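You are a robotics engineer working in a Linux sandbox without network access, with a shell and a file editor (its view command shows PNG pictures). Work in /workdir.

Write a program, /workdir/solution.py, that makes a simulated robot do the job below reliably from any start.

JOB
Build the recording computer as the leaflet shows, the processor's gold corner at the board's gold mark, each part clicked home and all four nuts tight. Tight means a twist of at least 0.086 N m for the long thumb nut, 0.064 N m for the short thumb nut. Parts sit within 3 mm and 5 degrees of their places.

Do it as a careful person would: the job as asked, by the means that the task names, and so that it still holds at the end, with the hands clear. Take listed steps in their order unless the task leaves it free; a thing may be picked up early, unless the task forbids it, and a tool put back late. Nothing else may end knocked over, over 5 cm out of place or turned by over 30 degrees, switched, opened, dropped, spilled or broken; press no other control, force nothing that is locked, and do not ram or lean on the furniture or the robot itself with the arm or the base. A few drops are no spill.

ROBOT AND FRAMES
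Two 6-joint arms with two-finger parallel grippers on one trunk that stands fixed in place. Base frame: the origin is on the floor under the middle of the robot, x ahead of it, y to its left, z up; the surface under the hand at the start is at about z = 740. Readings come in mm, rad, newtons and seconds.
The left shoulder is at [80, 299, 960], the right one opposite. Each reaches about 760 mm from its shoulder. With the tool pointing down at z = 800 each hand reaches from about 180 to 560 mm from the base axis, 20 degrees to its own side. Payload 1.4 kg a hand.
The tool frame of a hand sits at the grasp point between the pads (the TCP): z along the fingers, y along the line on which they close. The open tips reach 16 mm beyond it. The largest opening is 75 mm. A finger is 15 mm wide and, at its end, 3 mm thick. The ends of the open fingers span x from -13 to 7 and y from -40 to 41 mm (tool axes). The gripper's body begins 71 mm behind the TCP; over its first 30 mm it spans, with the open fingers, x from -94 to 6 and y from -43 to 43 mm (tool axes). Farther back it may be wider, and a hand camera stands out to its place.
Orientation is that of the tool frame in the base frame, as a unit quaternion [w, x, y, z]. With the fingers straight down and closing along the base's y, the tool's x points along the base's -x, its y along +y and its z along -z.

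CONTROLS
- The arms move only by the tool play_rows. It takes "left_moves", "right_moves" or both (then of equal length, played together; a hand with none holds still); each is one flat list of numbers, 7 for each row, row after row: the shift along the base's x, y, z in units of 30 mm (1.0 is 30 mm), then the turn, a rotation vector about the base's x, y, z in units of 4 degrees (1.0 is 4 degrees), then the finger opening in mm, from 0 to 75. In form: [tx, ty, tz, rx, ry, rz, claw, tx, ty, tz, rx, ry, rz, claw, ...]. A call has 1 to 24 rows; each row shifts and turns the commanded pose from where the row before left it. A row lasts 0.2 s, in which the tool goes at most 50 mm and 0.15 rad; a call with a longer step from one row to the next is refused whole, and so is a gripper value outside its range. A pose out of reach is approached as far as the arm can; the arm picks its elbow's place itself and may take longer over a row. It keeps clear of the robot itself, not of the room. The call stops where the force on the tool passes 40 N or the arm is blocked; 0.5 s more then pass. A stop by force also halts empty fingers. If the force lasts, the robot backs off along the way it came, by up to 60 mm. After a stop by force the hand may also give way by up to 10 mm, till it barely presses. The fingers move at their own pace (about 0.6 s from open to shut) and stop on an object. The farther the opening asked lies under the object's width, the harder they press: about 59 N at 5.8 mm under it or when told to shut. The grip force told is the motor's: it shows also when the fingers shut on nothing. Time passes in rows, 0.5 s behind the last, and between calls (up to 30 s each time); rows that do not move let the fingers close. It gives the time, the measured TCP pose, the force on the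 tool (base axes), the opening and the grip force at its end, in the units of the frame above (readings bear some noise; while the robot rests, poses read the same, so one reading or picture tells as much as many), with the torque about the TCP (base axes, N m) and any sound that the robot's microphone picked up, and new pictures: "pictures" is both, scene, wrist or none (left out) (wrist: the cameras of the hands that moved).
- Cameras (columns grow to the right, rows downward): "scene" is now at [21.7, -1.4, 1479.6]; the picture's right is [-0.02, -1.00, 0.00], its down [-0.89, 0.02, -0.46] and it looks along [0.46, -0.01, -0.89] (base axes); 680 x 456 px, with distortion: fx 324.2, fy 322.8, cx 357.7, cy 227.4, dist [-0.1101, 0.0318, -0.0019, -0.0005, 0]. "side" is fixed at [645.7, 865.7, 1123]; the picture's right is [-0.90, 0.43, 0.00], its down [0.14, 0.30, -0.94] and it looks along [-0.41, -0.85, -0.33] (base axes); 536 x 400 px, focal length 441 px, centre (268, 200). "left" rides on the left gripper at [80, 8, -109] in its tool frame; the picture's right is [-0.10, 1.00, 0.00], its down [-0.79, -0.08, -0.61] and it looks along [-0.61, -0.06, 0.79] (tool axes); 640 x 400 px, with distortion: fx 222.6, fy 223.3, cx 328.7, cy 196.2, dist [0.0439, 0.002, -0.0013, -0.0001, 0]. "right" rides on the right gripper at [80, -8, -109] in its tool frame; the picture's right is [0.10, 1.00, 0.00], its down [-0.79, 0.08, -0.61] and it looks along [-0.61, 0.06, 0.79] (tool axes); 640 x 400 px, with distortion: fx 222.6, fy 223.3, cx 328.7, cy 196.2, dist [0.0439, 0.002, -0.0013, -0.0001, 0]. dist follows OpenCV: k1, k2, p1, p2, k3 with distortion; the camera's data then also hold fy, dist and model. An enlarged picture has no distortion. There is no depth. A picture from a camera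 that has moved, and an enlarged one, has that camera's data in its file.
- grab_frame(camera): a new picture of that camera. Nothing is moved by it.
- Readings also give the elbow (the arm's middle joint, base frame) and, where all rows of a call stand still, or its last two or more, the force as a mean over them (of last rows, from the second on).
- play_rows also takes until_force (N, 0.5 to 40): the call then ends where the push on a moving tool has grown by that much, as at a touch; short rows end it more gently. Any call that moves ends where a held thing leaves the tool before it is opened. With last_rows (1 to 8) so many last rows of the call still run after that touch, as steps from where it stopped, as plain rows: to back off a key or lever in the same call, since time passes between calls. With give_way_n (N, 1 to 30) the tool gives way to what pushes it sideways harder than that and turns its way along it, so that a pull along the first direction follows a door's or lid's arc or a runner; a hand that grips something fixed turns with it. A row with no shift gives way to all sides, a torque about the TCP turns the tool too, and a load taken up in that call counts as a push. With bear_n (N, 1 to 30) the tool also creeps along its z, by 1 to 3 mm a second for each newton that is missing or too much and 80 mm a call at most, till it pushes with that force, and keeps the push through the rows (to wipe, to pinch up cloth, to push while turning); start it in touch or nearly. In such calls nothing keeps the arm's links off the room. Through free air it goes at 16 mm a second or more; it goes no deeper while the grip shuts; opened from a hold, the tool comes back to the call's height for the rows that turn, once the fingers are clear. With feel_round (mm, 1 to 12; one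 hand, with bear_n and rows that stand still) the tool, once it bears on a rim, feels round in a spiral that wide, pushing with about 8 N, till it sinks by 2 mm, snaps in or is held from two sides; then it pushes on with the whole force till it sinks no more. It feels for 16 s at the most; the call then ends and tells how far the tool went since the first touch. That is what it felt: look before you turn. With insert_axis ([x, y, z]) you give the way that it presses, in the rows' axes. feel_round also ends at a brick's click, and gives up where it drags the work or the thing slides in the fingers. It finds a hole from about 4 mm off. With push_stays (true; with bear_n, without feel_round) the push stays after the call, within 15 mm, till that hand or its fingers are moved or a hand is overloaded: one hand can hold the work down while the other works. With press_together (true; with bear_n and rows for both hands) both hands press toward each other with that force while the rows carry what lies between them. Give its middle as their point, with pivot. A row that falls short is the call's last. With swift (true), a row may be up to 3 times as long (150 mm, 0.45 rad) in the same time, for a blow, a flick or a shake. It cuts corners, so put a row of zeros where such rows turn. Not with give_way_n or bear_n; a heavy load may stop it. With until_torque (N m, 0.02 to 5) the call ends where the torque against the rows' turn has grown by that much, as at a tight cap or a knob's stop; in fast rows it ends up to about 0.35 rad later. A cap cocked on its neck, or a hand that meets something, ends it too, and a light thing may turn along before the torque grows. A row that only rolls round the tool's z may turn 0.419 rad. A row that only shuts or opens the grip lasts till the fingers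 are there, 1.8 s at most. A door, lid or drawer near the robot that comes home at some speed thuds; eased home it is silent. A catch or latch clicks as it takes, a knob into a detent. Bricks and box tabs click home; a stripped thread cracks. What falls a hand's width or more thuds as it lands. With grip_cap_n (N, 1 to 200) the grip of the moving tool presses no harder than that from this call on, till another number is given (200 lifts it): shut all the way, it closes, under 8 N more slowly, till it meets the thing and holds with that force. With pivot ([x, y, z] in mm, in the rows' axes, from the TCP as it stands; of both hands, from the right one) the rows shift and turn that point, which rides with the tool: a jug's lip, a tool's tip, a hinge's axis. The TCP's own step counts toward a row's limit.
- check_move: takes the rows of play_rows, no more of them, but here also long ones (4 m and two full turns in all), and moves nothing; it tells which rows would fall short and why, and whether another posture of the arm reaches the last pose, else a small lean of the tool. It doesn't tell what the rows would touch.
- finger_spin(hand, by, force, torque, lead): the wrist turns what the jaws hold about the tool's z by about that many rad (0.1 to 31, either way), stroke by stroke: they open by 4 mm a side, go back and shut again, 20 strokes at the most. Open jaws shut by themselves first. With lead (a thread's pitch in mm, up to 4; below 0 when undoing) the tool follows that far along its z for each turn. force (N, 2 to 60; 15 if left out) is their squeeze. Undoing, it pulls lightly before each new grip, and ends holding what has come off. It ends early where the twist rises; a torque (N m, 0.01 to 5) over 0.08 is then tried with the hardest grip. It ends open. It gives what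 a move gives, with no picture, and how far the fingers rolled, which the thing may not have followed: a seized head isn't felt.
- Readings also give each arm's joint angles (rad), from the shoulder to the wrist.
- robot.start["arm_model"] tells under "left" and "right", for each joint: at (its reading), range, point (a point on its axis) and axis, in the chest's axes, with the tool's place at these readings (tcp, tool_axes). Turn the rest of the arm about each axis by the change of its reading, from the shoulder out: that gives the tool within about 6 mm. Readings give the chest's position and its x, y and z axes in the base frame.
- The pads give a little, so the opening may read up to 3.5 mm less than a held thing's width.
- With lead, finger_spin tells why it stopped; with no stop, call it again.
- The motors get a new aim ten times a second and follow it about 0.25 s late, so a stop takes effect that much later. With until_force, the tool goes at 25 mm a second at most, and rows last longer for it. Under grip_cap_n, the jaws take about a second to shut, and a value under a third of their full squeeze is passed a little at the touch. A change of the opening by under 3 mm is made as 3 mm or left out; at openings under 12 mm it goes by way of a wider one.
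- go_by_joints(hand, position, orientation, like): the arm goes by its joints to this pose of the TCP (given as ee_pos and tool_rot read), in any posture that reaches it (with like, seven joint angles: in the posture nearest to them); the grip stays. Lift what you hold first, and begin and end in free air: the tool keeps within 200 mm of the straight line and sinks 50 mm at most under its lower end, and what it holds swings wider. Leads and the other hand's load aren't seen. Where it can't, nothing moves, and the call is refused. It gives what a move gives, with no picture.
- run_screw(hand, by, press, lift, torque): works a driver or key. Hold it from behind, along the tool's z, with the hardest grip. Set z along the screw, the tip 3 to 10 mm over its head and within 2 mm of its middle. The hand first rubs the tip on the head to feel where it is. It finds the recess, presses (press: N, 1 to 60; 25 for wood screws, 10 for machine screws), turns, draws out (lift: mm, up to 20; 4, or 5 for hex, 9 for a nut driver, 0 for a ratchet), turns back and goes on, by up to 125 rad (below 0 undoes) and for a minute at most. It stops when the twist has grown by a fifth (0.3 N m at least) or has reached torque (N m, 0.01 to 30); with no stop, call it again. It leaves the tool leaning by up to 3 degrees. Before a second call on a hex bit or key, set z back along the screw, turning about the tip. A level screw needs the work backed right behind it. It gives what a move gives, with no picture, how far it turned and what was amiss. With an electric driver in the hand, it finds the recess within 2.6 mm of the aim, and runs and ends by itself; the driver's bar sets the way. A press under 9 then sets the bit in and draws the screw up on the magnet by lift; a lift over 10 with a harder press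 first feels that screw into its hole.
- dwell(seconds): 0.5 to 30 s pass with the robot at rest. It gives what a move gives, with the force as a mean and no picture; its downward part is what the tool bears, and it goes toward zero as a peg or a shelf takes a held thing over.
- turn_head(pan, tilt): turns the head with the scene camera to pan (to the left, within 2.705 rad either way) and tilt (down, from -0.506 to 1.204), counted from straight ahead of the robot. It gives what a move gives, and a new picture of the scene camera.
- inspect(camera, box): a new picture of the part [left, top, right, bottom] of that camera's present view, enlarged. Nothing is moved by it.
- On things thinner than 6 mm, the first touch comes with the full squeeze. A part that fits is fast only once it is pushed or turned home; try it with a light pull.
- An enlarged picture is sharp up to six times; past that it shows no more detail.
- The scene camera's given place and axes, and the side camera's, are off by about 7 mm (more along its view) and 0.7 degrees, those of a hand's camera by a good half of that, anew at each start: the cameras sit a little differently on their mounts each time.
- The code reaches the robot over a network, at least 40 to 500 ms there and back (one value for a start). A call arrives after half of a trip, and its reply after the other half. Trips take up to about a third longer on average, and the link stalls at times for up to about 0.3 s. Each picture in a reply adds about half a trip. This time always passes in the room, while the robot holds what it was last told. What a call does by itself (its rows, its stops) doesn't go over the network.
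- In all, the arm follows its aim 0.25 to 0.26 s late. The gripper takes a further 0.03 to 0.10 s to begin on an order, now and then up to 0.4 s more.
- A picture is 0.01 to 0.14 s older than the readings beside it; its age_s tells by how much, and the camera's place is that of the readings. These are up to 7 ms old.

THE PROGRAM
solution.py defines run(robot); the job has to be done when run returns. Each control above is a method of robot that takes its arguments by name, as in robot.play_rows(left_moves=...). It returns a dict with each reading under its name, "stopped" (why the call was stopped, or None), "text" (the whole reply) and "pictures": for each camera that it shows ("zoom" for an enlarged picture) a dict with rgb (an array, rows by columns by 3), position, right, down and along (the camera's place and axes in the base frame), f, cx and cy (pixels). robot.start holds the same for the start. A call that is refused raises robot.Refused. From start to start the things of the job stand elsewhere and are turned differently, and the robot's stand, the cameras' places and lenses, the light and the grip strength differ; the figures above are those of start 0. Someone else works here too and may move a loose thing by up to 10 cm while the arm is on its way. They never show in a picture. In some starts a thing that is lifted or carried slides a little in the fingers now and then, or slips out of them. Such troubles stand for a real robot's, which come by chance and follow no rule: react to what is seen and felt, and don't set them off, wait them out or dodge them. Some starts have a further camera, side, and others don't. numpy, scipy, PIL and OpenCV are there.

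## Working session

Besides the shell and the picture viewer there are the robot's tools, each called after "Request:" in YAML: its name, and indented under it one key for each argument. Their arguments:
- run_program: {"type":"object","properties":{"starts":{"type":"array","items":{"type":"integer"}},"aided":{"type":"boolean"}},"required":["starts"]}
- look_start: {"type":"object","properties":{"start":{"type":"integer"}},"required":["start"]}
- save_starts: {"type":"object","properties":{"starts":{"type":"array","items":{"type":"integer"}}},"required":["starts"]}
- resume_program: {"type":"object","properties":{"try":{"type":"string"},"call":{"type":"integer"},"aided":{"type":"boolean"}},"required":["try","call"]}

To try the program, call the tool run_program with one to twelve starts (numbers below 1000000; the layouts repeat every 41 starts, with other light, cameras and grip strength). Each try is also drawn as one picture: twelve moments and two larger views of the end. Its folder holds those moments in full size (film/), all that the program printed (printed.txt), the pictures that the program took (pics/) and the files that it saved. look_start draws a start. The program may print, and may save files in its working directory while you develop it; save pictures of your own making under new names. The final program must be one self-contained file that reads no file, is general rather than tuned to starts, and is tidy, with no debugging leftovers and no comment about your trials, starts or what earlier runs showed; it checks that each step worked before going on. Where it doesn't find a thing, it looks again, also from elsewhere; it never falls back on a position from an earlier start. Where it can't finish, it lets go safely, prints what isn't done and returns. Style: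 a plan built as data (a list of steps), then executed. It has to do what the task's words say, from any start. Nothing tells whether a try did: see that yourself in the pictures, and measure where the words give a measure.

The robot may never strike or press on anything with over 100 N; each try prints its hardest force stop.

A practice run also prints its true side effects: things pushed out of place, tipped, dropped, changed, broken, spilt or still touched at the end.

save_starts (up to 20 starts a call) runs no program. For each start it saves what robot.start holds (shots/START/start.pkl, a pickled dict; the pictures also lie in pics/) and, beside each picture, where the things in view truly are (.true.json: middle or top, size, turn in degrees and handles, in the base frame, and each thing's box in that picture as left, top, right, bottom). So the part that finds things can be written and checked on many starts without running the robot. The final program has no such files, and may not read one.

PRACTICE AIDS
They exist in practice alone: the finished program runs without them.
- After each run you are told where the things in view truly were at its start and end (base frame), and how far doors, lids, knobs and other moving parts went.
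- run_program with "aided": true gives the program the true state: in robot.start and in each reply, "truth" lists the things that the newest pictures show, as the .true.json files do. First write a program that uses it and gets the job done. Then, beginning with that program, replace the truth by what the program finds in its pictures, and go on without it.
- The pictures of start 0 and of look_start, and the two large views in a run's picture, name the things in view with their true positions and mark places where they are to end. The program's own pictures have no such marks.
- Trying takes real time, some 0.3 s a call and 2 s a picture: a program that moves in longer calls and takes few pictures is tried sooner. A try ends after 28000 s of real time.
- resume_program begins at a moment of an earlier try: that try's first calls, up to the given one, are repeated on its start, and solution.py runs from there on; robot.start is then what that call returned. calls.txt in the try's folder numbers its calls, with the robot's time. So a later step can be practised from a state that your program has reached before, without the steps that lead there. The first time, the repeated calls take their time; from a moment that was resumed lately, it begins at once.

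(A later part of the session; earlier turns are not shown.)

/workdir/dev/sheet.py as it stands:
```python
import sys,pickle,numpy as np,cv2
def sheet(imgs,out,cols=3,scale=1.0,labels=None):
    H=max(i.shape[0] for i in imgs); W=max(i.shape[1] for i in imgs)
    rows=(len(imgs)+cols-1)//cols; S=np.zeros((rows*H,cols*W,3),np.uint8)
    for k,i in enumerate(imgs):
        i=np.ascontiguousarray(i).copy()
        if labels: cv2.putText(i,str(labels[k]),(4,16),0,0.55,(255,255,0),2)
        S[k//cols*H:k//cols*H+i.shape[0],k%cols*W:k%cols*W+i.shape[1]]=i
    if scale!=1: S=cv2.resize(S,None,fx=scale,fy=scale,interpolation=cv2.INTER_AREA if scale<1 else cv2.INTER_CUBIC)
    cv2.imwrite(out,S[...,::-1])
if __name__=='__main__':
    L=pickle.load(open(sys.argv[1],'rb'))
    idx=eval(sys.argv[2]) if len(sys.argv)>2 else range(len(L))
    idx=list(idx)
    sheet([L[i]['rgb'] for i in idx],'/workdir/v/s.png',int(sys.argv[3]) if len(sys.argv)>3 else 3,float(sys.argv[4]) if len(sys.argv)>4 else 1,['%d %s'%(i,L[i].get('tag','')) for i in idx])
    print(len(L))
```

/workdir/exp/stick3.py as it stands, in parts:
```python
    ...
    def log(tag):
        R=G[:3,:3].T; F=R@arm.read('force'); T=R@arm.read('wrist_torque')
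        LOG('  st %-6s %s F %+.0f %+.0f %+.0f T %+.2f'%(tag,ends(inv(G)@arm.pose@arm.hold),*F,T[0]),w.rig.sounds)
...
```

```bash
cd /workdir; sed -n 8,62p runs/034_start14/log.txt | cut -c1-170; cat runs/034_start14/texts.txt | head -5; ls runs/034_start14/ | head -30; grep -B14 "not caught" runs/033_start19/log.txt | cut -c1-150; cat runs/033_start19/texts.txt | grep -i stop
```

```text
 travel left 8 [330. 330. 950.] tilt 0 @40/44 cpu18
  look left 1.7 5 204 True [0.1 0.1 0.4|0.0 1.5 -0.0]
 travel left 13 [ 215.  560. 1000.] tilt 9 @42/47 cpu19
 travel right 13 [ 330. -330.  950.] tilt 0 @43/51 cpu19
  look right 44.3 40 104 True [-0.4 0.5 -1.2|-4.0 -0.4 3.8]
 travel right 10 [ 420. -400.  930.] tilt 17 @49/56 cpu20
  look right 6.3 19 106 True [0.4 -0.3 -0.1|1.8 0.9 0.9]
 travel right 12 [ 360. -200.  930.] tilt 0 @51/61 cpu20
  look right 3.8 11 96 True [-0.3 0.2 0.4|0.1 -0.9 -0.5]
 travel right 8 [ 330. -330.  950.] tilt 0 @53/64 cpu21
  look right 1.8 5 108 True [0.2 -0.0 -0.5|-0.6 -0.4 0.3]
===== click in memory stick 4 @55/67 cpu21
route 2.5 ['l30', 'l30'] @55/67 cpu24
 travel right 13 [ 215. -560. 1000.] tilt 9 @55/67 cpu24
 travel left 24 [558.6 391.4 813. ] tilt 30 @56/74 cpu24
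  look left 4.0 12 87 True [-0.0 -0.1 0.2|0.2 1.1 -0.6]
  sight memory stick [((0.84), (0.85))] 6.5 [-0.2 -0.1 -0.1|0.2 -0.2 0.2]
  look left 1.7 5 0 False [0.0 0.0 0.0|0.0 0.0 0.0]
  look left 1.7 40 62 True [0.0 -0.5 -0.1|1.5 -0.3 3.8]
  sight memory stick [((0.78), (0.84))] 6.5 [5.9 0.0 0.1|1.4 0.0 0.1]
TROUBLE the left arm did not get there: stopped in row 5 (left hand): the force on the tool passed its limit at 47 N (the readings are from after the stop); the commanded
===== click in memory stick 2 @71/91 cpu25
route 2.1 ['l46', 'l45'] @71/91 cpu28
 travel left 18 [557.6 387.9 811.1] tilt 46 @71/91 cpu28
  look left 2.7 8 0 False [0.0 0.0 0.0|0.0 0.0 0.0]
  look left 2.7 40 11 False [0.0 0.0 0.0|0.0 0.0 0.0]
  sight memory stick [((0.58), (0.64))] 6.5 [-7.2 -0.2 0.8|6.3 0.4 -0.1]
  look left 2.8 8 0 False [0.0 0.0 0.0|0.0 0.0 0.0]
  look left 2.8 40 0 False [0.0 0.0 0.0|0.0 0.0 0.0]
  sight memory stick [((0.52), (0.56))] 6.5 [0.7 0.2 -0.6|0.4 0.5 0.2]
 grip left 6.1 6.6 F [ 0.5 -0.3  0.8] [0.1 0.2 -0.0|0.3 -0.0 -0.0] @84/108 cpu28
  hold 0.48 0.76 [0.2 0.0 0.1|-0.0 -0.0 -0.0] [0.2 -0.6 0.1|1.1 0.0 -5.1] SLIP
  frame 0.80 [-0.0 -0.0 0.0|0.2 0.2 0.0]
 travel left 25 [562.7 101.  834.6] tilt 44 @87/110 cpu29
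  look left 3.4 10 137 True [0.5 -0.0 0.1|0.5 0.4 -1.7]
  views 0.78 [-0.2 -0.1 -0.0|-0.0 -0.3 0.1]
  hold 0.81 0.88 [0.0 0.0 -0.1|0.1 -0.1 -0.0] [0.0 -4.6 -0.1|-3.4 -0.1 -5.3] SLIP
  miss 15.91 [1.9 -4.0 0.0|-0.6 1.4 33.9]
  look left 2.0 6 100 True [0.1 -0.1 0.1|0.3 -0.1 1.1]
  views 0.76 [-0.2 -0.1 -0.1|0.1 -0.1 -0.1]
  hold 0.84 0.85 [-0.0 -0.2 0.1|-0.2 0.0 -0.2] [0.0 -1.3 0.1|-1.0 0.1 -1.5]
  miss 1.83 [0.8 -0.4 0.1|1.4 0.4 2.2]
  st over   x -0.4 -0.1 y -0.7 h 9.6 10.1 F +0 +1 +11 T -0.08
  look left 1.7 5 101 True [0.2 -0.2 0.1|0.7 0.4 0.7]
  views 0.77 [-0.2 -0.1 -0.1|0.0 -0.2 -0.1]
       seen 0.85 x -0.1 +0.2 y -1.5 h 9.3 14.1 roll -0.4 TRUE [571.0, 104.0, 790.0] y-78.0 t4 @ 117
  st down   x +0.3 +1.0 y -1.5 h 7.5 8.4 F +5 +8 +17 T -0.14
  look left 1.8 5 99 True [0.2 -0.3 -0.0|0.4 -0.6 2.1]
  views 0.76 [-0.2 -0.1 -0.1|0.1 -0.2 -0.2]
       seen 0.86 x -0.1 +0.3 y -1.8 h 8.7 13.7 roll -0.6 TRUE [571.0, 104.0, 790.0] y-78.0 t4 @ 122
  st f3     x +1.4 +2.2 y -2.0 h 5.0 6.5 F +4 +11 +21 T -0.51
  st f6     x +1.1 +1.4 y -0.5 h 2.4 3.3 F +3 +8 +20 T -0.44 heard: snap
  look left 1.9 6 91 True [0.1 -0.4 -0.1|0.7 -1.1 3.0]
  views 0.76 [-0.2 -0.0 -0.1|0.0 -0.3 -0.2]
       seen 0.81 x +0.1 +0.2 y +1.0 h 1.1 6.9 roll -0.8 TRUE [570.0, 104.0, 785.0] y-78.0 t1 @ 128
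70 stopped in row 5 (left hand): the force on the tool passed its limit at 47 N (the readings are from after the stop); the commanded pose is now the measured one
124 heard: snap
182 heard: snap
241 heard: snap
calls.txt
film
film.png
log.txt
o0030_1survey.jpg
o0059_2sight.jpg
o0069_3sight.jpg
o0074_4sight.jpg
o0078_5sight.jpg
o0086_6hold.jpg
o0092_7hold.jpg
o0092_8hold.jpg
o0104_0hold.jpg
o0104_9hold.jpg
o0116_1raw.jpg
o0116_2raw.jpg
o0121_3raw.jpg
o0121_4raw.jpg
o0127_5raw.jpg
o0127_6raw.jpg
o0136_7sight.jpg
o0140_8sight.jpg
o0147_9hold.jpg
o0152_0hold.jpg
o0152_1hold.jpg
o0158_2hold.jpg
o0158_3hold.jpg
o0163_4raw.jpg
o0163_5raw.jpg
o0168_6raw.jpg
  st slant5 f19    x +2.7 +1.9 y +1.3 h -2.7 -3.9 F -1 -1 +11 T -0.18 off -1 heard: snap
RESULT slant5 0 tilt 15 heard: snap @214/332 cpu49
  frame 0.76 [-0.0 0.0 -0.0|0.3 0.1 0.0]
  look left 2.3 7 205 True [-0.1 -0.2 0.1|1.0 -0.6 1.2]
  views 0.66 [-0.1 0.1 0.0|-0.1 0.0 -0.1]
  measure 0.82 [0.6 -0.6 0.1|1.1 0.3 -0.1]
===== click in memory stick 4 @220/336 cpu50
route 1.9 ['l15', 'l15'] @220/336 cpu53
 travel left 26 [472.  338.5 814.2] tilt 15 @220/336 cpu54
  look left 2.3 7 122 True [0.1 0.1 0.1|-0.6 0.8 -0.2]
  sight memory stick [((0.77), (0.8))] 6.5 [4.3 -0.1 -0.1|-0.3 -2.7 0.2]
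  look left 1.5 5 107 True [0.1 -0.2 0.1|0.4 0.0 1.5]
  sight memory stick [((0.75), (0.79))] 6.5 [6.5 -0.0 -0.0|0.6 0.7 -0.1]
 grip left 0.0 6.6 F [-0.9 -2.  14.4] [2.1 0.3 -0.1|0.3 4.5 18.0] @233/363 cpu54
TROUBLE the memory stick was not caught @235/366 cpu54
232 stopped in row 1 (left hand): the force on the tool passed its limit at 48 N (the readings are from after the stop); the commanded pose is now the measured one
```

```bash
cd /workdir; cat dev/sh.py; python dev/sh.py 3 0.7 '034_start14/o0059*' '034_start14/o0069*' '034_start14/o0074*' '033_start19/o022[0-9]*sight*' '033_start19/o023*sight*'; sed -n 56,72p runs/034_start14/calls.txt | cut -c1-200;  sed -n 220,236p runs/033_start19/calls.txt | cut -c1-200
```

```text
import sys,glob,cv2
from sheet import sheet
fs=[f for p in sys.argv[3:] for f in sorted(glob.glob('/workdir/runs/'+p))]
sheet([cv2.imread(f)[...,::-1] for f in fs],'/workdir/v/s.png',int(sys.argv[1]),float(sys.argv[2]),[f.split('/')[-1][:-4] for f in fs])
56 74.0 s play_rows
57 79.6 s play_rows
58 79.8 s inspect
59 80.2 s inspect
60 81.7 s play_rows
61 82.6 s play_rows
62 83.4 s play_rows
63 84.3 s play_rows
64 85.2 s play_rows
65 86.0 s play_rows
66 86.9 s play_rows
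67 87.8 s play_rows
68 87.9 s inspect
69 88.4 s inspect
70 90.4 s play_rows
71 91.3 s play_rows
72 98.2 s play_rows
220 338.6 s inspect
221 348.7 s play_rows
222 350.0 s play_rows
223 350.4 s inspect
224 351.2 s inspect
225 353.1 s play_rows
226 354.3 s play_rows
227 355.4 s play_rows
228 356.5 s play_rows
229 357.0 s inspect
230 357.8 s inspect
231 360.1 s play_rows
232 361.5 s play_rows
233 362.8 s play_rows
234 364.1 s play_rows
235 365.9 s play_rows
236 371.3 s play_rows
```

View /workdir/v/s.png

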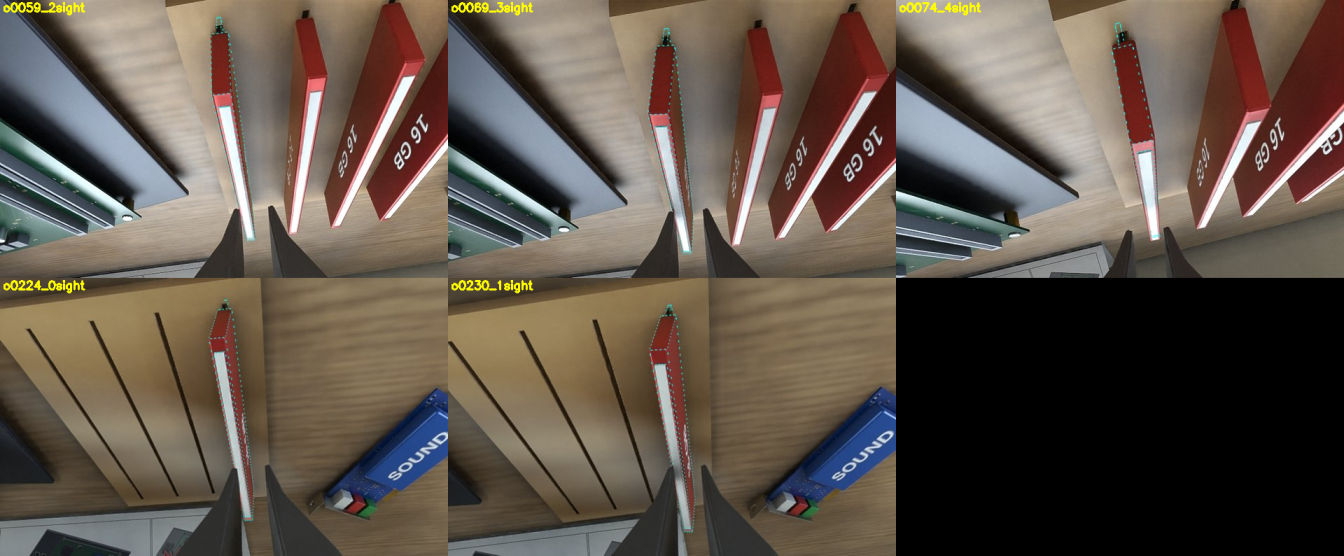

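```bash
cd /workdir; python dev/sh.py 2 1.0 '034_start14/o0092*' '034_start14/o0116*'
```

```text
(no output)
```

View /workdir/v/s.png

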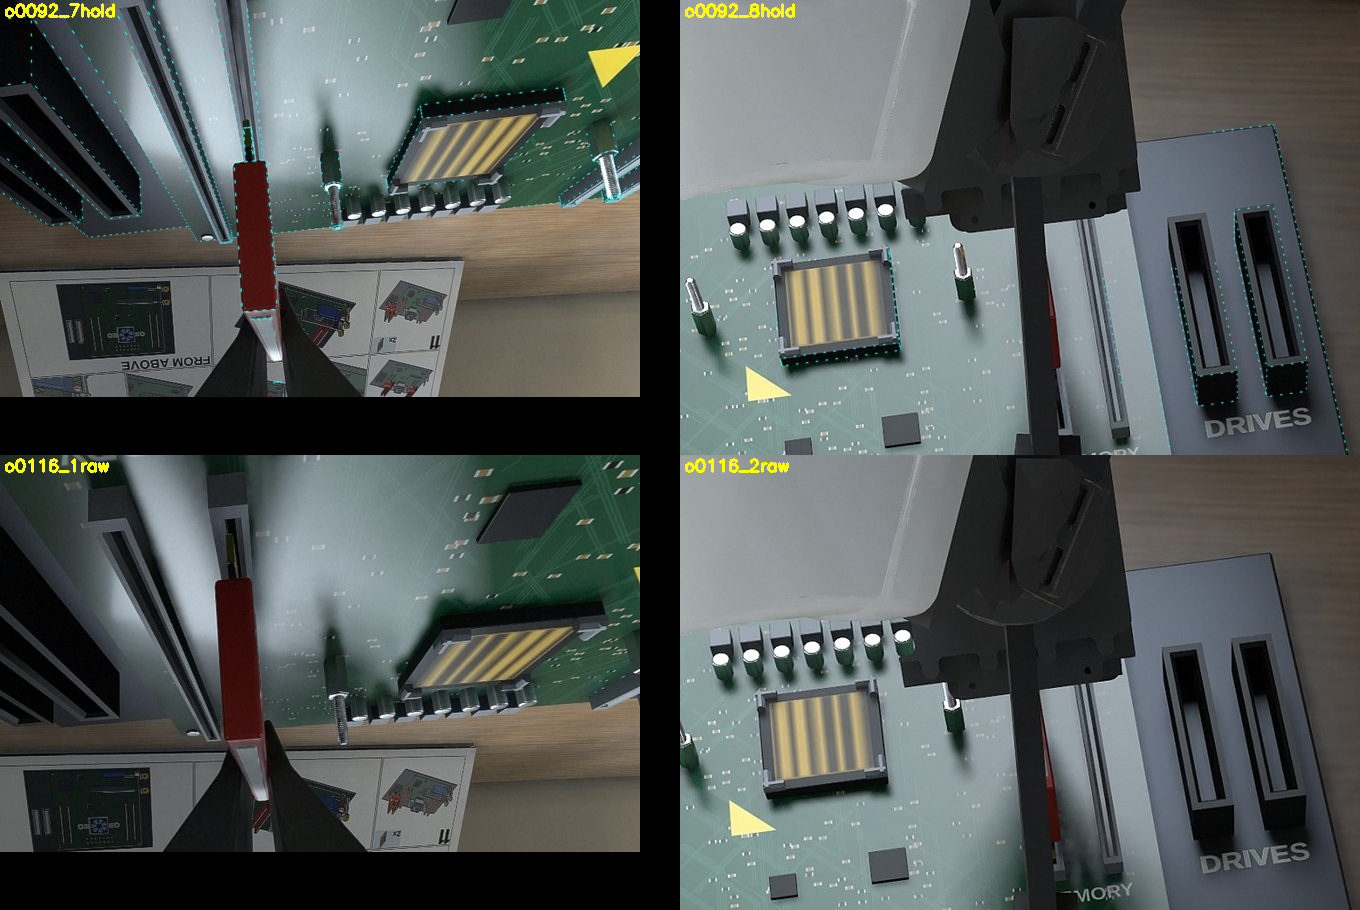

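```bash
cd /workdir; cat > dev/t_hold.py <<'E'
import re,sys,glob,numpy as np
for d in sorted(sum([glob.glob(f'/workdir/runs/{r}_start*') for r in sys.argv[1:]],[])):
    step='';prev=''
    for l in open(d+'/log.txt'):
        if l.startswith('====='): step=l.split('@')[0][6:]
        if l.startswith((' grip',' lower','  press','  st ')): prev=l.split()[0]
        m=re.match(r'  hold (\S+) (\S+) \[(.*?)\] \[(.*?)\]',l)
        if m and float(m[2])-float(m[1])>0.045:
            print(d[14:].replace('_start','/'),step[-16:],prev,m[1],m[2],m[4])
E
python dev/t_hold.py 030 032 033 034
```

```text
030/0 w on long nut 2  grip 0.72 0.79 -0.2 0.1 0.0|-1.0 0.2 0.6
030/0  memory stick 1  grip 0.77 0.82 0.1 -1.0 -0.3|-1.1 0.0 -0.0
030/0  memory stick 1  lower 0.74 0.85 0.0 -4.3 -0.1|-2.9 0.0 1.6
030/0  memory stick 3  grip 0.70 0.84 -0.0 -0.1 0.1|-0.7 0.2 -0.1
030/0  memory stick 3  lower 0.58 0.83 0.1 7.2 -0.0|3.8 -0.0 -1.2
030/0  memory stick 4  grip 0.75 0.83 0.1 0.0 -0.3|-1.1 -0.0 0.4
030/0  memory stick 4  grip 0.79 0.84 -0.1 -0.4 -0.0|-1.3 -0.0 0.8
030/0  memory stick 4  grip 0.75 0.85 -0.1 -1.0 -0.1|-1.6 -0.1 -0.7
030/0 the chip cooler  grip 0.49 0.84 0.1 -0.1 -0.0|-0.8 0.0 -1.0
030/0 lick in drive 1  grip 0.79 0.93 -0.1 -0.1 0.1|-0.2 0.1 1.2
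030/0 lick in drive 1  grip 0.75 0.84 0.1 -0.1 0.0|-2.8 -0.1 2.4
030/0 lick in drive 2  grip 0.68 0.78 -0.2 -1.0 0.0|-0.9 0.2 -2.1
030/1 w on long nut 1  grip 0.75 0.83 -0.1 0.1 -0.0|0.9 -0.0 -1.0
030/1  memory stick 1  grip 0.75 0.80 0.2 -0.9 -0.1|-0.8 -0.2 -0.3
030/1  memory stick 1  grip 0.73 0.80 0.0 -0.1 -0.2|-0.6 -0.3 1.7
030/1  memory stick 2  grip 0.75 0.80 -0.1 -1.3 -0.2|-1.5 -0.1 0.1
030/1  memory stick 2  press 0.74 0.81 -0.0 -2.8 -0.1|-2.2 -0.0 0.8
030/1  memory stick 2  press 0.77 0.82 -0.1 -2.9 -0.1|-2.3 -0.0 1.0
030/1  memory stick 3  lower 0.55 0.74 0.0 6.4 0.1|3.1 0.2 -1.8
030/1  memory stick 4  press 0.76 0.81 -0.1 -4.0 -0.2|-3.3 -0.0 1.4
030/1  memory stick 4  press 0.73 0.80 -0.2 -3.7 -0.3|-3.4 -0.1 1.7
030/1  memory stick 4  press 0.77 0.82 -0.2 -3.6 -0.4|-3.3 -0.1 1.7
030/1  memory stick 4  lower 0.67 0.81 -0.2 0.6 -0.4|-1.8 -0.1 1.3
030/1  memory stick 4  lower 0.33 0.79 -0.0 8.6 0.0|2.9 0.0 -3.7
030/1  memory stick 4  lower 0.52 0.80 -0.0 3.4 0.1|0.9 0.0 -1.7
030/1  memory stick 4  lower 0.43 0.82 -0.0 9.0 -0.3|-0.2 -0.1 -4.4
030/1 the chip cooler  grip 0.56 0.85 -0.1 5.5 -0.0|0.5 -0.1 -0.5
030/1  the sound card  grip 0.68 0.79 0.1 0.9 0.1|0.1 0.5 0.5
030/1  on short nut 1  grip 0.28 0.91 0.1 0.1 -0.0|-0.8 -0.1 -1.2
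030/1  on short nut 2  grip 0.11 0.93 -0.0 -1.2 0.0|1.4 -0.0 1.6
030/1 lick in drive 1  grip 0.79 0.86 0.0 0.4 -0.1|-0.8 -0.1 2.1
030/1 lick in drive 2  grip 0.70 0.77 -0.0 -1.0 -0.1|-0.9 -0.0 -1.4
030/3 t the processor  lower 0.79 0.86 0.1 -3.9 -0.2|-0.6 -0.0 0.1
030/3 t the processor  lower 0.81 0.86 0.1 -3.2 -0.2|-0.4 -0.1 -0.2
030/3 t the processor  grip 0.57 0.81 0.2 0.1 -0.0|2.6 -0.1 -4.0
030/3 t the heat sink  grip 0.64 0.75 0.2 -0.4 -0.1|-1.1 -0.2 0.4
030/3 w on long nut 2  grip 0.76 0.88 0.1 -0.0 -0.1|1.2 -0.1 -0.6
030/3 w on long nut 2  lower 0.43 0.81 -0.1 9.3 0.1|5.6 0.1 -4.7
030/3  memory stick 1  grip 0.58 0.80 0.1 -0.1 -0.1|-1.4 -0.1 -0.0
030/3  memory stick 2  grip 0.78 0.84 0.3 -1.4 -0.1|-1.2 -0.1 -1.4
030/3 the chip cooler  grip 0.76 0.84 -0.1 0.2 -0.0|-0.7 -0.1 0.3
030/4 t the processor  grip 0.63 0.78 -0.1 0.3 -0.1|-0.2 -0.1 -1.5
030/4 t the heat sink  grip 0.62 0.70 -0.1 -0.2 -0.0|-0.9 -0.0 -0.6
030/4 t the heat sink  grip 0.73 0.80 -0.0 -0.1 -0.0|-0.7 -0.1 -1.0
030/4 t the heat sink  grip 0.71 0.78 0.0 -0.1 -0.0|-0.6 -0.1 -1.1
030/4 w on long nut 1  grip 0.80 0.88 0.2 0.0 0.0|-1.3 -0.1 1.0
030/4 w on long nut 2  grip 0.79 0.88 -0.4 0.1 -0.0|-1.3 0.3 0.9
030/4  memory stick 1  grip 0.62 0.78 0.2 0.6 -0.3|-0.8 -0.1 -0.5
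030/4  memory stick 4  grip 0.66 0.78 -0.0 0.0 -0.1|0.8 0.1 -0.4
030/4  memory stick 4  lower 0.69 0.78 0.0 -2.4 -0.1|-1.3 -0.1 0.5
030/4 e graphics card  grip 0.63 0.70 -0.2 0.8 -0.2|0.1 0.2 -0.8
030/4 e graphics card  grip 0.66 0.71 -0.1 -0.0 0.1|-3.5 -0.2 3.5
030/4  the sound card  grip 0.64 0.71 -0.2 0.3 -0.2|2.6 0.1 -3.1
030/4  the sound card  grip 0.63 0.72 -0.3 -0.3 -0.2|1.4 0.1 -2.6
030/4  the sound card  lower 0.69 0.76 0.3 -1.2 -0.3|-2.1 -0.5 0.9
030/4  the sound card  lower 0.71 0.76 0.1 -0.8 -0.2|-1.7 -0.3 1.4
030/4 lick in drive 1  grip 0.57 0.85 -0.2 -0.3 -0.2|-1.8 0.1 0.4
030/4 lick in drive 1  grip 0.60 0.73 0.0 -0.0 -0.2|1.2 0.0 1.7
030/4 lick in drive 2  grip 0.62 0.86 0.3 -0.3 0.0|-1.1 -0.5 -0.2
030/5 t the processor  grip 0.73 0.79 -0.1 0.3 0.2|-0.2 -0.0 -1.1
030/5 w on long nut 2  grip 0.74 0.87 0.3 0.2 -0.0|-0.3 -0.3 -0.8
030/5 lick in the fan  grip 0.31 0.88 0.0 -0.3 0.0|-1.7 -0.0 -1.5
030/5  memory stick 1  grip 0.77 0.82 0.1 -0.3 0.0|-0.6 0.0 0.1
030/5  memory stick 1  grip 0.70 0.75 0.1 -0.6 -0.3|-0.6 -0.1 0.9
030/5  memory stick 1  grip 0.59 0.78 0.1 -0.8 -0.3|-0.8 -0.1 1.2
030/5  memory stick 1  press 0.67 0.83 -0.1 2.9 0.0|1.4 0.1 -1.0
030/5  memory stick 3  grip 0.63 0.81 0.0 -0.2 -0.0|-1.8 0.1 0.7
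030/5  memory stick 4  grip 0.73 0.81 0.1 -0.1 -0.1|-0.7 -0.0 0.6
030/5  memory stick 4  grip 0.68 0.77 -0.1 -0.2 -0.2|-0.7 0.0 0.4
030/5 the chip cooler  grip 0.47 0.85 0.0 0.2 0.0|0.2 0.0 -1.7
030/6 t the processor  grip 0.75 0.83 0.0 1.0 -0.1|1.5 0.1 -1.8
030/6 w on long nut 1  grip 0.67 0.78 0.1 0.1 -0.0|-1.1 -0.2 0.5
030/8 w on long nut 1  grip 0.23 0.85 0.2 -0.1 0.1|-2.5 -0.0 -0.6
030/8 w on long nut 2  grip 0.72 0.77 -0.1 0.2 0.0|0.8 0.1 -0.4
030/8 w on long nut 2  grip 0.72 0.81 -0.2 0.1 0.0|0.9 0.2 -0.7
032/0  memory stick 1  grip 0.75 0.80 -0.0 0.1 -0.2|0.2 0.2 -1.0
032/0  memory stick 2  press 0.72 0.83 -0.0 2.7 0.0|1.3 -0.0 -0.5
032/0  memory stick 3  grip 0.74 0.83 0.0 -0.1 0.0|0.6 0.1 -0.3
032/0  memory stick 3  press 0.75 0.80 0.0 3.3 -0.1|1.7 -0.1 -0.5
032/0  memory stick 3  press 0.71 0.79 0.1 2.8 -0.0|1.6 -0.1 -0.4
032/1  memory stick 2  grip 0.76 0.81 -0.3 -1.2 -0.2|-1.6 -0.0 0.2
032/1  memory stick 2  grip 0.77 0.82 -0.3 -1.2 -0.3|-1.7 -0.0 0.3
032/1  memory stick 3  grip 0.78 0.85 0.1 -1.0 -0.1|-1.0 0.0 -0.9
032/11  memory stick 2  grip 0.73 0.81 -0.0 0.0 0.0|-1.0 -0.0 0.2
032/11  memory stick 3  grip 0.51 0.81 -0.0 -0.3 -0.1|-1.4 -0.0 -0.8
032/11  memory stick 3  grip 0.72 0.78 0.1 -0.4 -0.3|0.2 0.1 -3.1
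032/4  memory stick 1  grip 0.73 0.82 0.1 -1.1 -0.1|-1.0 0.1 -1.9
032/4  memory stick 2  grip 0.77 0.84 -0.0 0.2 -0.1|-0.2 0.2 -1.0
032/5  memory stick 2  grip 0.70 0.80 0.0 -0.2 -0.1|-0.9 0.1 0.6
032/5  memory stick 3  grip 0.63 0.80 -0.0 -0.2 -0.1|-1.2 0.1 0.2
032/5  memory stick 3  press 0.78 0.84 0.1 2.5 -0.1|1.5 -0.1 -0.7
032/6  memory stick 1  grip 0.51 0.79 0.2 -1.8 0.2|-0.1 0.0 1.8
032/6  memory stick 1  grip 0.54 0.78 0.3 0.6 -0.1|-0.5 -0.3 4.6
032/7  memory stick 4  st 0.68 0.74 -0.0 1.9 0.0|1.7 0.1 -0.2
032/7  memory stick 4  press 0.68 0.74 -0.0 2.0 -0.0|1.0 0.0 -0.9
032/8  memory stick 1  grip 0.81 0.86 0.2 -0.3 -0.3|0.1 -0.0 0.8
032/8  memory stick 2  st 0.74 0.79 0.1 0.1 -0.2|-2.2 -0.2 2.7
032/9  memory stick 2  grip 0.77 0.83 0.1 -0.4 -0.2|-0.0 0.0 -0.8
033/10  memory stick 4  grip 0.82 0.88 0.1 -1.1 0.0|-1.1 0.1 -0.9
033/10  memory stick 2  grip 0.82 0.87 0.3 -1.0 -0.1|-0.9 -0.0 -0.6
033/10  memory stick 1  grip 0.73 0.82 -0.0 -0.4 0.0|-0.7 0.1 -0.6
033/10  memory stick 3  grip 0.64 0.83 -0.0 -0.3 0.0|-1.4 0.2 -0.6
033/11  memory stick 4  st 0.77 0.82 0.0 2.4 -0.1|1.0 0.0 -0.2
033/11  memory stick 1  grip 0.75 0.80 0.0 -0.3 -0.0|-0.5 0.0 -0.2
033/11  memory stick 1  st 0.72 0.78 0.1 3.3 -0.1|1.7 -0.0 -0.8
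033/12  memory stick 3  grip 0.70 0.80 -0.0 -0.6 0.1|0.4 0.1 -0.7
033/12  memory stick 4  grip 0.74 0.80 0.1 -0.3 0.0|0.3 -0.0 -0.2
033/13  memory stick 4  grip 0.75 0.84 -0.2 -2.3 0.1|-3.3 0.2 -0.9
033/13  memory stick 4  st 0.67 0.81 0.1 -5.0 -0.0|-3.4 -0.1 0.2
033/13  memory stick 4  st 0.64 0.80 -0.1 -4.6 0.1|-3.0 0.0 1.0
033/14  memory stick 4  st 0.69 0.83 0.1 2.3 -0.2|0.6 -0.1 -1.5
033/14  memory stick 4  st 0.65 0.83 0.0 3.2 0.1|0.9 -0.0 -1.3
033/14  memory stick 3  grip 0.61 0.80 0.2 -0.4 -0.1|-2.4 0.1 0.0
033/14  memory stick 3  st 0.66 0.78 0.1 -2.7 -0.0|-1.3 -0.1 0.1
033/15  memory stick 2  grip 0.77 0.82 -0.0 -0.7 -0.1|-1.8 -0.0 1.5
033/15  memory stick 2  st 0.77 0.83 0.2 1.3 0.0|0.7 -0.0 -2.4
033/15  memory stick 1  grip 0.63 0.81 0.0 -0.4 0.0|-1.4 0.1 -1.1
033/15  memory stick 3  grip 0.48 0.76 0.0 -3.4 -0.0|-1.8 -0.1 8.3
033/16  memory stick 3  grip 0.59 0.82 0.1 -0.5 -0.1|-2.1 0.0 -0.7
033/16  memory stick 3  st 0.55 0.77 -0.1 3.7 -0.1|1.7 0.1 -0.6
033/16  memory stick 1  grip 0.78 0.83 0.1 -0.6 -0.1|-0.6 0.0 -0.4
033/16  memory stick 1  grip 0.66 0.73 0.0 -0.6 -0.0|-0.8 -0.0 0.2
033/16  memory stick 1  st 0.67 0.73 0.0 3.0 0.2|1.9 0.0 -1.6
033/16  memory stick 4  grip 0.64 0.81 0.1 0.1 -0.2|-2.0 0.0 -0.2
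033/16  memory stick 4  st 0.72 0.86 0.2 -3.6 -0.0|-1.6 -0.0 -0.3
033/17  memory stick 4  grip 0.64 0.83 0.0 -0.5 -0.1|-1.4 0.1 -0.6
033/18  memory stick 3  grip 0.66 0.90 -0.1 -1.2 -0.3|-5.3 -0.1 6.8
033/18  memory stick 3  grip 0.52 0.78 -0.3 0.3 -0.3|2.1 0.2 -3.5
033/18  memory stick 3  st 0.64 0.78 -0.0 -2.2 -0.1|-1.2 0.0 -0.1
033/18  memory stick 3  st 0.62 0.78 0.0 -2.2 -0.0|-1.2 -0.0 -0.1
033/18  memory stick 3  st 0.38 0.56 -0.2 -1.6 0.0|8.9 0.1 8.4
033/19  memory stick 3  grip 0.74 0.83 -0.1 -0.1 -0.2|-0.6 0.1 -0.1
033/19  memory stick 1  grip 0.61 0.83 -0.1 -0.0 -0.2|-1.4 0.1 -0.0
033/19  memory stick 2  grip 0.70 0.83 -0.0 -0.6 -0.0|-1.5 0.1 0.7
033/8  memory stick 4  grip 0.66 0.75 0.1 -0.0 0.1|-0.5 0.1 -0.7
033/8  memory stick 4  grip 0.73 0.82 -0.0 0.7 -0.0|1.3 -0.1 -2.5
033/8  memory stick 4  grip 0.77 0.85 0.1 -3.9 -0.0|-3.9 -0.1 -0.7
033/8  memory stick 4  grip 0.67 0.82 0.1 -1.6 0.0|-0.5 0.0 -2.3
033/8  memory stick 4  grip 0.61 0.79 0.1 -5.1 -0.1|-2.3 -0.0 -0.6
033/9  memory stick 4  grip 0.46 0.80 -0.5 -0.9 -0.2|0.9 0.2 3.2
033/9  memory stick 1  st 0.74 0.79 0.1 2.6 0.0|1.6 0.1 -0.0
033/9  memory stick 1  st 0.76 0.82 0.1 2.6 0.0|1.5 0.0 0.3
033/9  memory stick 3  grip 0.66 0.81 0.0 -0.1 -0.1|-0.8 0.1 0.1
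034/14  memory stick 2  grip 0.48 0.76 0.2 -0.6 0.1|1.1 0.0 -5.1
034/14  memory stick 2  grip 0.81 0.88 0.0 -4.6 -0.1|-3.4 -0.1 -5.3
034/14  memory stick 1  grip 0.66 0.84 0.2 0.1 -0.2|-0.7 -0.1 -1.3
034/15  memory stick 4  grip 0.75 0.82 0.0 -0.4 -0.2|-1.4 -0.0 1.0
034/15  memory stick 4  st 0.53 0.71 0.2 -1.7 0.1|-1.0 0.0 -6.8
034/15  memory stick 4  st 0.72 0.82 0.1 1.8 -0.1|0.9 -0.0 2.9
034/16  memory stick 3  grip 0.59 0.82 -0.0 -0.4 -0.1|-2.1 0.1 -1.0
034/16  memory stick 3  st 0.61 0.77 0.2 3.4 0.1|1.7 -0.1 -0.6
034/16  memory stick 1  grip 0.59 0.82 -0.0 -0.3 -0.0|-1.0 0.1 -0.5
034/16  memory stick 1  grip 0.46 0.73 0.0 -1.7 -0.2|-1.1 -0.0 3.5
034/18  memory stick 3  grip 0.70 0.88 -0.0 -1.0 -0.3|-3.9 -0.2 5.4
034/18  memory stick 3  grip 0.52 0.77 -0.1 0.4 -0.2|2.1 0.0 -3.4
034/18  memory stick 3  st 0.62 0.78 -0.1 -2.2 -0.2|-1.1 0.0 -0.2
034/18  memory stick 3  st 0.61 0.78 0.0 -2.5 -0.1|-1.4 -0.0 0.2
```

```bash
cd /workdir; sed -n '/=====/,$p' runs/033_start8/log.txt | cut -c1-130; ls runs/033_start8/*hold.jpg | head -20
```

```text
===== click in memory stick 4 @54/65 cpu20
route 3.4 ['l45', 'l45'] @54/65 cpu32
 travel right 13 [ 215. -560. 1000.] tilt 9 @54/65 cpu32
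 travel left 33 [589.7 196.9 811.4] tilt 45 @55/80 cpu32
  look left 4.6 14 17 False [0.0 0.0 0.0|0.0 0.0 0.0]
  look left 4.6 40 17 False [0.0 0.0 0.0|0.0 0.0 0.0]
  sight memory stick [((0.75), (0.77))] 6.5 [0.6 -0.0 0.1|0.2 1.3 0.4]
  look left 4.7 14 7 False [0.0 0.0 0.0|0.0 0.0 0.0]
  look left 4.7 40 7 False [0.0 0.0 0.0|0.0 0.0 0.0]
  sight memory stick [((0.76), (0.79))] 6.5 [0.0 0.0 -0.3|1.0 -1.6 0.1]
 grip left 6.1 6.6 F [-0.4  0.2  0.5] [0.1 -0.1 0.1|-0.0 0.1 -1.1] @66/95 cpu33
  hold 0.66 0.75 [0.1 0.1 0.1|-0.2 0.1 -0.2] [0.1 -0.0 0.1|-0.5 0.1 -0.7] SLIP
  frame 0.75 [-0.0 -0.0 -0.0|0.2 0.1 0.0]
 travel left 32 [ 481.7 -135.3  835.5] tilt 45 @69/96 cpu34
  look left 5.5 17 48 True [0.9 -0.4 0.1|-1.7 -0.1 -3.4]
  views 0.79 [-0.2 0.0 -0.0|0.2 0.1 -0.1]
  hold 0.73 0.82 [0.1 -0.1 -0.1|-0.2 -0.2 0.5] [-0.0 0.7 -0.0|1.3 -0.1 -2.5] SLIP
  miss 12.17 [0.9 -0.0 0.1|-4.2 0.4 28.4]
  look left 1.8 6 29 True [0.2 0.1 0.2|1.6 2.5 -0.9]
  views 0.78 [-0.2 -0.0 0.1|-0.4 -0.2 0.2]
  hold 0.77 0.85 [0.1 0.1 0.0|0.1 -0.0 -0.2] [0.1 -3.9 -0.0|-3.9 -0.1 -0.7] SLIP
  miss 6.33 [0.3 -3.7 -0.1|5.0 3.1 2.5]
  look left 2.2 7 37 True [-0.1 -0.4 0.1|1.0 -0.7 1.8]
  views 0.79 [-0.2 0.0 0.1|-0.3 0.0 0.1]
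  hold 0.67 0.82 [0.0 -0.2 0.0|-0.1 0.0 -0.1] [0.1 -1.6 0.0|-0.5 0.0 -2.3] SLIP
  miss 4.63 [-0.5 -3.2 0.0|1.5 -2.2 5.8]
  look left 2.1 6 40 True [-0.0 -0.2 -0.2|-0.2 -0.9 2.5]
  views 0.78 [-0.1 -0.0 0.1|0.1 0.2 -0.1]
  hold 0.61 0.79 [0.1 -0.2 0.0|0.7 -0.0 0.2] [0.1 -5.1 -0.1|-2.3 -0.0 -0.6] SLIP
  miss 5.25 [0.1 -6.0 -0.3|1.3 0.1 4.0]
TROUBLE the memory stick has turned in the hand @108/132 cpu36
runs/033_start8/o0068_4hold.jpg
runs/033_start8/o0074_5hold.jpg
runs/033_start8/o0074_6hold.jpg
runs/033_start8/o0082_7hold.jpg
runs/033_start8/o0082_8hold.jpg
runs/033_start8/o0095_0hold.jpg
runs/033_start8/o0095_9hold.jpg
runs/033_start8/o0108_1hold.jpg
runs/033_start8/o0108_2hold.jpg
```

```bash
cd /workdir; grep -n "def downward" -A8 src/a_geometry.py; grep -n "def spread" -A7 src/a_geometry.py src/c_vision.py | head -40; cat src/d_finding.py; cat src/header.txt
```

```text
101:def downward(yaw, tilt=0.0, point=(0, 0, 0)):
102-    """A tool that points down, tipped forward by a tilt."""
103-    return at(turn(Z * yaw) @ turn(Y * (PI - tilt)), point)
104-
105-
106-def swing(a, b):
107-    """The least turn that takes direction a to direction b."""
108-    return turn(unit(np.cross(a, b)) * np.arccos(np.clip(unit(a) @ unit(b), -1, 1)))
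109-
src/c_vision.py:140:def spread(degrees, mm):
src/c_vision.py-141-    """Information matrix of a pose that is known this well in each axis."""
src/c_vision.py-142-    return np.diag(np.r_[rad(np.ones(3) * degrees), np.ones(3) * mm] ** -2.0)
src/c_vision.py-143-
src/c_vision.py-144-
src/c_vision.py:145:def spread_in(frame, pose, degrees, mm):
src/c_vision.py-146-    """Information matrix of a pose that is known this well about the axes and at the origin of a frame."""
src/c_vision.py-147-    R = frame[:3, :3].T
src/c_vision.py-148-    A = np.vstack([np.c_[R, 0 * R], R @ rigid_slopes(frame[None, :3, 3], pose[:3, 3])[0]])
src/c_vision.py-149-    return A.T @ spread(degrees, mm) @ A
src/c_vision.py-150-
src/c_vision.py-151-
src/c_vision.py-152-# ---------------------------------------------------------------- texture charts, by which a camera finds its pose
from c_vision import *

AREA = (130, 780), (-660, 720)
SEARCH_ORDER = [SOUND, MEMORY, CHIP_COOLER, FAN, GRAPHICS, HEAT_SINK, PROCESSOR, DRIVE, SHORT_NUT, LONG_NUT]
NEIGHBOURS = {(MEMORY, MEMORY): [(-32, 0, 20), (32, 0, 20)], (DRIVE, DRIVE): [(35, 0, 50), (-35, 0, 50)],
              (PROCESSOR, DRIVE): [(52, 0, 29), (87, 0, 29)]}


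# ---------------------------------------------------------------- finding things in the head's picture

@dataclass(eq=False)
class Thing:
    kind: Kind
    pose: np.ndarray
    rest: Rest
    score: float = 0.0
    eye: np.ndarray = None      # from where it was last seen
    seat: np.ndarray = None     # its pose in the frame, once it is built in

    @property
    def body(self):
        return self.kind.shape, self.pose

    @property
    def middle(self):
        return apply(self.pose, self.kind.shape.ball()[0])

    def surround(self, margin, pose=None):
        """Corners of a box round it."""
        points = apply(self.pose if pose is None else pose, self.kind.shape.wire)
        return np.array(list(itertools.product(*zip(points.min(0) - margin, points.max(0) + margin))))

    def settled(self):
        """Its pose, put exactly into its rest."""
        T = about(self.middle, swing(self.pose[:3, :3] @ self.rest.down, -Z)) @ self.pose
        return shift(z=TABLE + self.rest.height - apply(T, self.kind.shape.wire)[:, 2].min()) @ T

    def slack(self, degrees, mm):
        """How firmly it is taken to stay in its rest, and within so much of its place on the table."""
        level = np.r_[self.pose[:3, :3] @ self.rest.level / rad(0.2), 0, 0, 0]
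        return spread([self.rest.degrees, self.rest.degrees, degrees], [mm, mm, self.rest.mm]) + np.outer(level, level)


class Finder:
    """Finds things of known kinds in one picture of the table."""

    def __init__(self, picture, bodies, ghosts=()):
        self.picture = picture
        self.bodies = list(bodies)
        self.ghosts = list(ghosts)
        self.view = picture.from_above(*AREA, TABLE, 2.0)
        bare = (self.view.valid * self.view.free_of(self.bodies + picture.screens))[60:-60, 60:260] > 0
        self.wood = np.median(chroma(self.view.rgb[60:-60, 60:260][bare if bare.any() else ~bare]), 0)
        field = edge_field(self.view, 0.5)
        self.corners = cv2.GaussianBlur(norm(field, axis=2), (0, 0), 3) - norm(cv2.GaussianBlur(field, (0, 0), 3), axis=2)

    def peaks(self, evidence, blur, gap, least, count):
        """Places on the table where the evidence peaks, apart from what is known already."""
        evidence = evidence * self.view.valid * self.view.free_of(self.bodies + self.view.screens, 2)
        evidence = cv2.GaussianBlur(evidence.astype(np.float32), (0, 0), blur / 2)
        places = []
        while len(places) < count and evidence.max() > least:
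            place = cv2.minMaxLoc(evidence)[3]
            cv2.circle(evidence, place, int(gap / 2), 0, -1)
            places.append(self.view.on_level(np.array(place), TABLE))
        return places

    def seeds(self, kind):
        """Where to look for a kind: first by its colour, then wherever there are corners."""
        size = kind.shape.ball()[1]
        places = []
        if kind.colour:
            evidence = likeness(self.view.smooth(), self.wood, kind.colour) * (self.corners if kind.colour == "grey" else 1)
            places = self.peaks(evidence, 0.3 * size, 0.9 * size, 0.01, 4)
        return places + self.peaks(self.corners, max(3.0, 0.15 * size), 0.9 * size, 0.04, 3 if places else 12)

    def refine(self, thing, reach):
        """Fits a thing to the picture and scores it."""
        shape, guess = thing.kind.shape, thing.settled()
        for grain, reaches in ((reach / 3.5, (reach, reach / 2)), (0, (1.6, 0.9))):
            part = self.picture.cut(thing.surround(2 * reach), grain)
            if part is None:
                return thing
            thing.pose, share, _ = fit(shape, thing.pose, [part], self.bodies, thing.slack(20, 10), reaches, guess)
        colour = colour_share(part, self.wood, shape, thing.pose, self.bodies)
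        telling = thing.kind.colour or (thing.kind is LONG_NUT and abs(thing.rest.down[2]) < 0.9)
        thing.score = share * (0.5 + 0.5 * colour if telling else 1.0) - 0.04 * thing.rest.rare
        return thing

    def near(self, kind, seed, radius, rests):
        """The best match of a kind within a radius of a place on the table."""
        middle, size = kind.shape.ball()
        cell = float(np.clip(size / 28, 1.0, 4.0))
        tries = []
        for rest in rests:
            folds = (kind.folds or 1000) if abs(rest.down[2]) > 0.99 else 1
            yaws = np.linspace(0, 2 * PI / folds, int(np.ceil(2.6 * size / cell / folds)), endpoint=False)
            poses = [kind.resting(rest, yaw) for yaw in yaws]
            x, y, _ = self.view.on_level(self.view.project(seed), apply(poses[0], middle)[2])
            found = hunt(self.picture, self.wood, kind.shape, [shift(x, y) @ T for T in poses], radius, cell, self.bodies)
            others = [entry for entry in found if apart(entry[1], found[0][1])[1] > 40]
            tries += [(score, Thing(kind, pose, rest, eye=self.picture.eye)) for score, pose in found[:1] + others[:1]]
        tries.sort(key=lambda entry: -entry[0])
        things = [self.refine(thing, 2.2 * cell) for score, thing in tries[:4] if score > 0.7 * tries[0][0]]
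        taken = [apply(T, middle) for shape, T in self.bodies + self.ghosts if shape is kind.shape]
        things = [thing for thing in things if all(norm(thing.middle - place) > 14 for place in taken)]
        return max(things, key=lambda thing: thing.score, default=None)

    def find(self, kind, hints=(), radius=None, least=0.46):
        """The best match of a kind, or None; it looks at the hinted places first. It counts as known from then on."""
        seeds = list(hints) + ([] if radius else self.seeds(kind))
        best = None
        for rare, seed in itertools.product((False, True), seeds):
            rests = [rest for rest in kind.rests if rest.rare == rare]
            thing = self.near(kind, seed, radius or 0.5 * kind.shape.ball()[1] + 14, rests)
            if thing and thing.score > (best.score if best else least):
                best = thing
            if best and best.score > 0.58:
                break
        if best:
            self.bodies.append(best.body)
        return best

    def behind(self, point):
        """The place on the table that the camera sees behind a point."""
        return self.view.on_level(self.view.project(point), TABLE)

    def parts(self, wanted, former=()):
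        """Looks for one part of each kind listed, first where such parts were before or may stand in a row."""
        found = []
        for kind in sorted(wanted, key=SEARCH_ORDER.index):
            hints = [apply(thing.pose, place) for thing in found for place in NEIGHBOURS.get((thing.kind, kind), ())]
            hints = [thing.middle for thing in former if thing.kind is kind] + hints
            hints = [self.behind(point) for point in hints if all(norm(point - t.middle) > 15 for t in found)]
            thing = self.find(kind, hints)
            found += [thing] if thing else []
        return found

    def furniture(self, frame, parts, former=()):
        """The racks, from the parts that stand in them or else from the picture, and the pin board."""
        found = []
        x, y, _ = frame.middle
        for kind, owners, seed in ((MEMORY_RACK, {MEMORY: (0, 0, 0)}, (x + 100, y + 300)),
                                   (STAND, {PROCESSOR: (35, 0, 0)}, (x + 120, y - 350)),
                                   (CARD_RACK, {GRAPHICS: (97, -30, 0), SOUND: (97, 30, 0)}, (x - 100, y + 330)),
                                   (PIN_BOARD, {}, (x - 130, y - 330))):
            standing = [thing for thing in parts if thing.kind in owners and thing.rest is thing.kind.rests[0]]
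            thing = next((thing for thing in former if thing.kind is kind), None)
            if standing and not (thing and self.refine(thing, 2).score > 0.25):
                place = np.mean([apply(thing.pose, owners[thing.kind]) for thing in standing], 0)
                thing = Thing(kind, flat(*place[:2], yaw_of(standing[0].pose)), kind.rests[0])
            elif not standing:
                thing = self.find(kind, [thing.middle if thing else np.r_[seed, TABLE]], 120 if thing else 190, 0.25) or thing
            found += [thing] if thing else []
        return found
"""Builds the recording computer with two arms.

The head's camera surveys the table. The hands' cameras find their own poses from the grain of the table and the
board, which corrects the arms' readings, and they find the parts by fitting their shapes to the edges in close-ups.
A planner picks the arm and the grasps for each part. PLAN, at the end, lists the steps in the leaflet's order.
"""
```

```bash
cd /workdir; grep -h "reach" runs/03[0-4]_start*/texts.txt | sed -E 's/^[0-9]+ //; s/[0-9]+(\.[0-9]+)?/N/g' | sort | uniq -c | sort -rn | cut -c1-420 | head; sed -n 1,30p src/a_geometry.py; grep -h "stopped\|ended" runs/030_start*/texts.txt | sed -E 's/^[0-9]+ //; s/[0-9]+(\.[0-9]+)?/N/g' | sort | uniq -c | sort -rn | cut -c1-260 | head
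```

```text
     12 right hand out of reach, approached as far as the arm can: row N (row N: the arm would meet the robot's body; short by N mm and N rad)
      3 right hand out of reach, approached as far as the arm can: row N (row N: joint N at its end (N is at the shoulder); short by N mm and N rad)
import functools
import itertools
import math
from collections import Counter
from dataclasses import dataclass

import cv2
import numpy as np
from scipy.sparse.csgraph import dijkstra
from scipy.spatial import ConvexHull
from scipy.spatial.transform import Rotation

TABLE = 740.0
HANDS = {"left": -1, "right": 1}
X, Y, Z = np.eye(3)
PI = np.pi
rad = np.radians
norm = np.linalg.norm
from devlog import LOG, SHOT, ST, MARK, RESUME  # dev


class Trouble(Exception):
    """A move or a step did not work as planned."""


class Astray(Trouble):
    """Something is not where it was taken to be."""


# ---------------------------------------------------------------- poses (4 x 4, mm)
    106 stopped in row N (left hand): the force on the tool changed by as much as was asked; the commanded pose now lies on the row's line, as far along as the tool got
     19 stopped in row N (right hand): the force on the tool changed by as much as was asked; the commanded pose now lies on the row's line, as far along as the tool got
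     16 stopped in row N (left hand): the held thing left the tool; the commanded pose is now the measured one
     11 stopped in row N (right hand): the held thing left the tool; the commanded pose is now the measured one
      2 the right tool went since the first touch: [N, -N, -N] | heard: snap | stopped in row N (right hand): it sank and bears again, or is held from two sides; the commanded pose is now the measured one
      2 the left tool went since the first touch: [N, N, -N] | heard: snap | stopped in row N (left hand): it sank and bears again, or is held from two sides; the commanded pose is now the measured one
      2 stopped in row N (left hand): the force on the tool passed its limit at N N (the readings are from after the stop); the commanded pose is now the measured one
      1 the right tool went since the first touch: [-N, -N, -N] | heard: snap | stopped in row N (right hand): it sank and bears again, or is held from two sides; the commanded pose is now the measured one
      1 the left tool went since the first touch: [N, -N, -N] | stopped in row N (left hand): it sank and bears again, or is held from two sides; the commanded pose is now the measured one
      1 the left tool went since the first touch: [N, -N, -N] | heard: snap | stopped in row N (left hand): it sank and bears again, or is held from two sides; the commanded pose is now the measured one
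```

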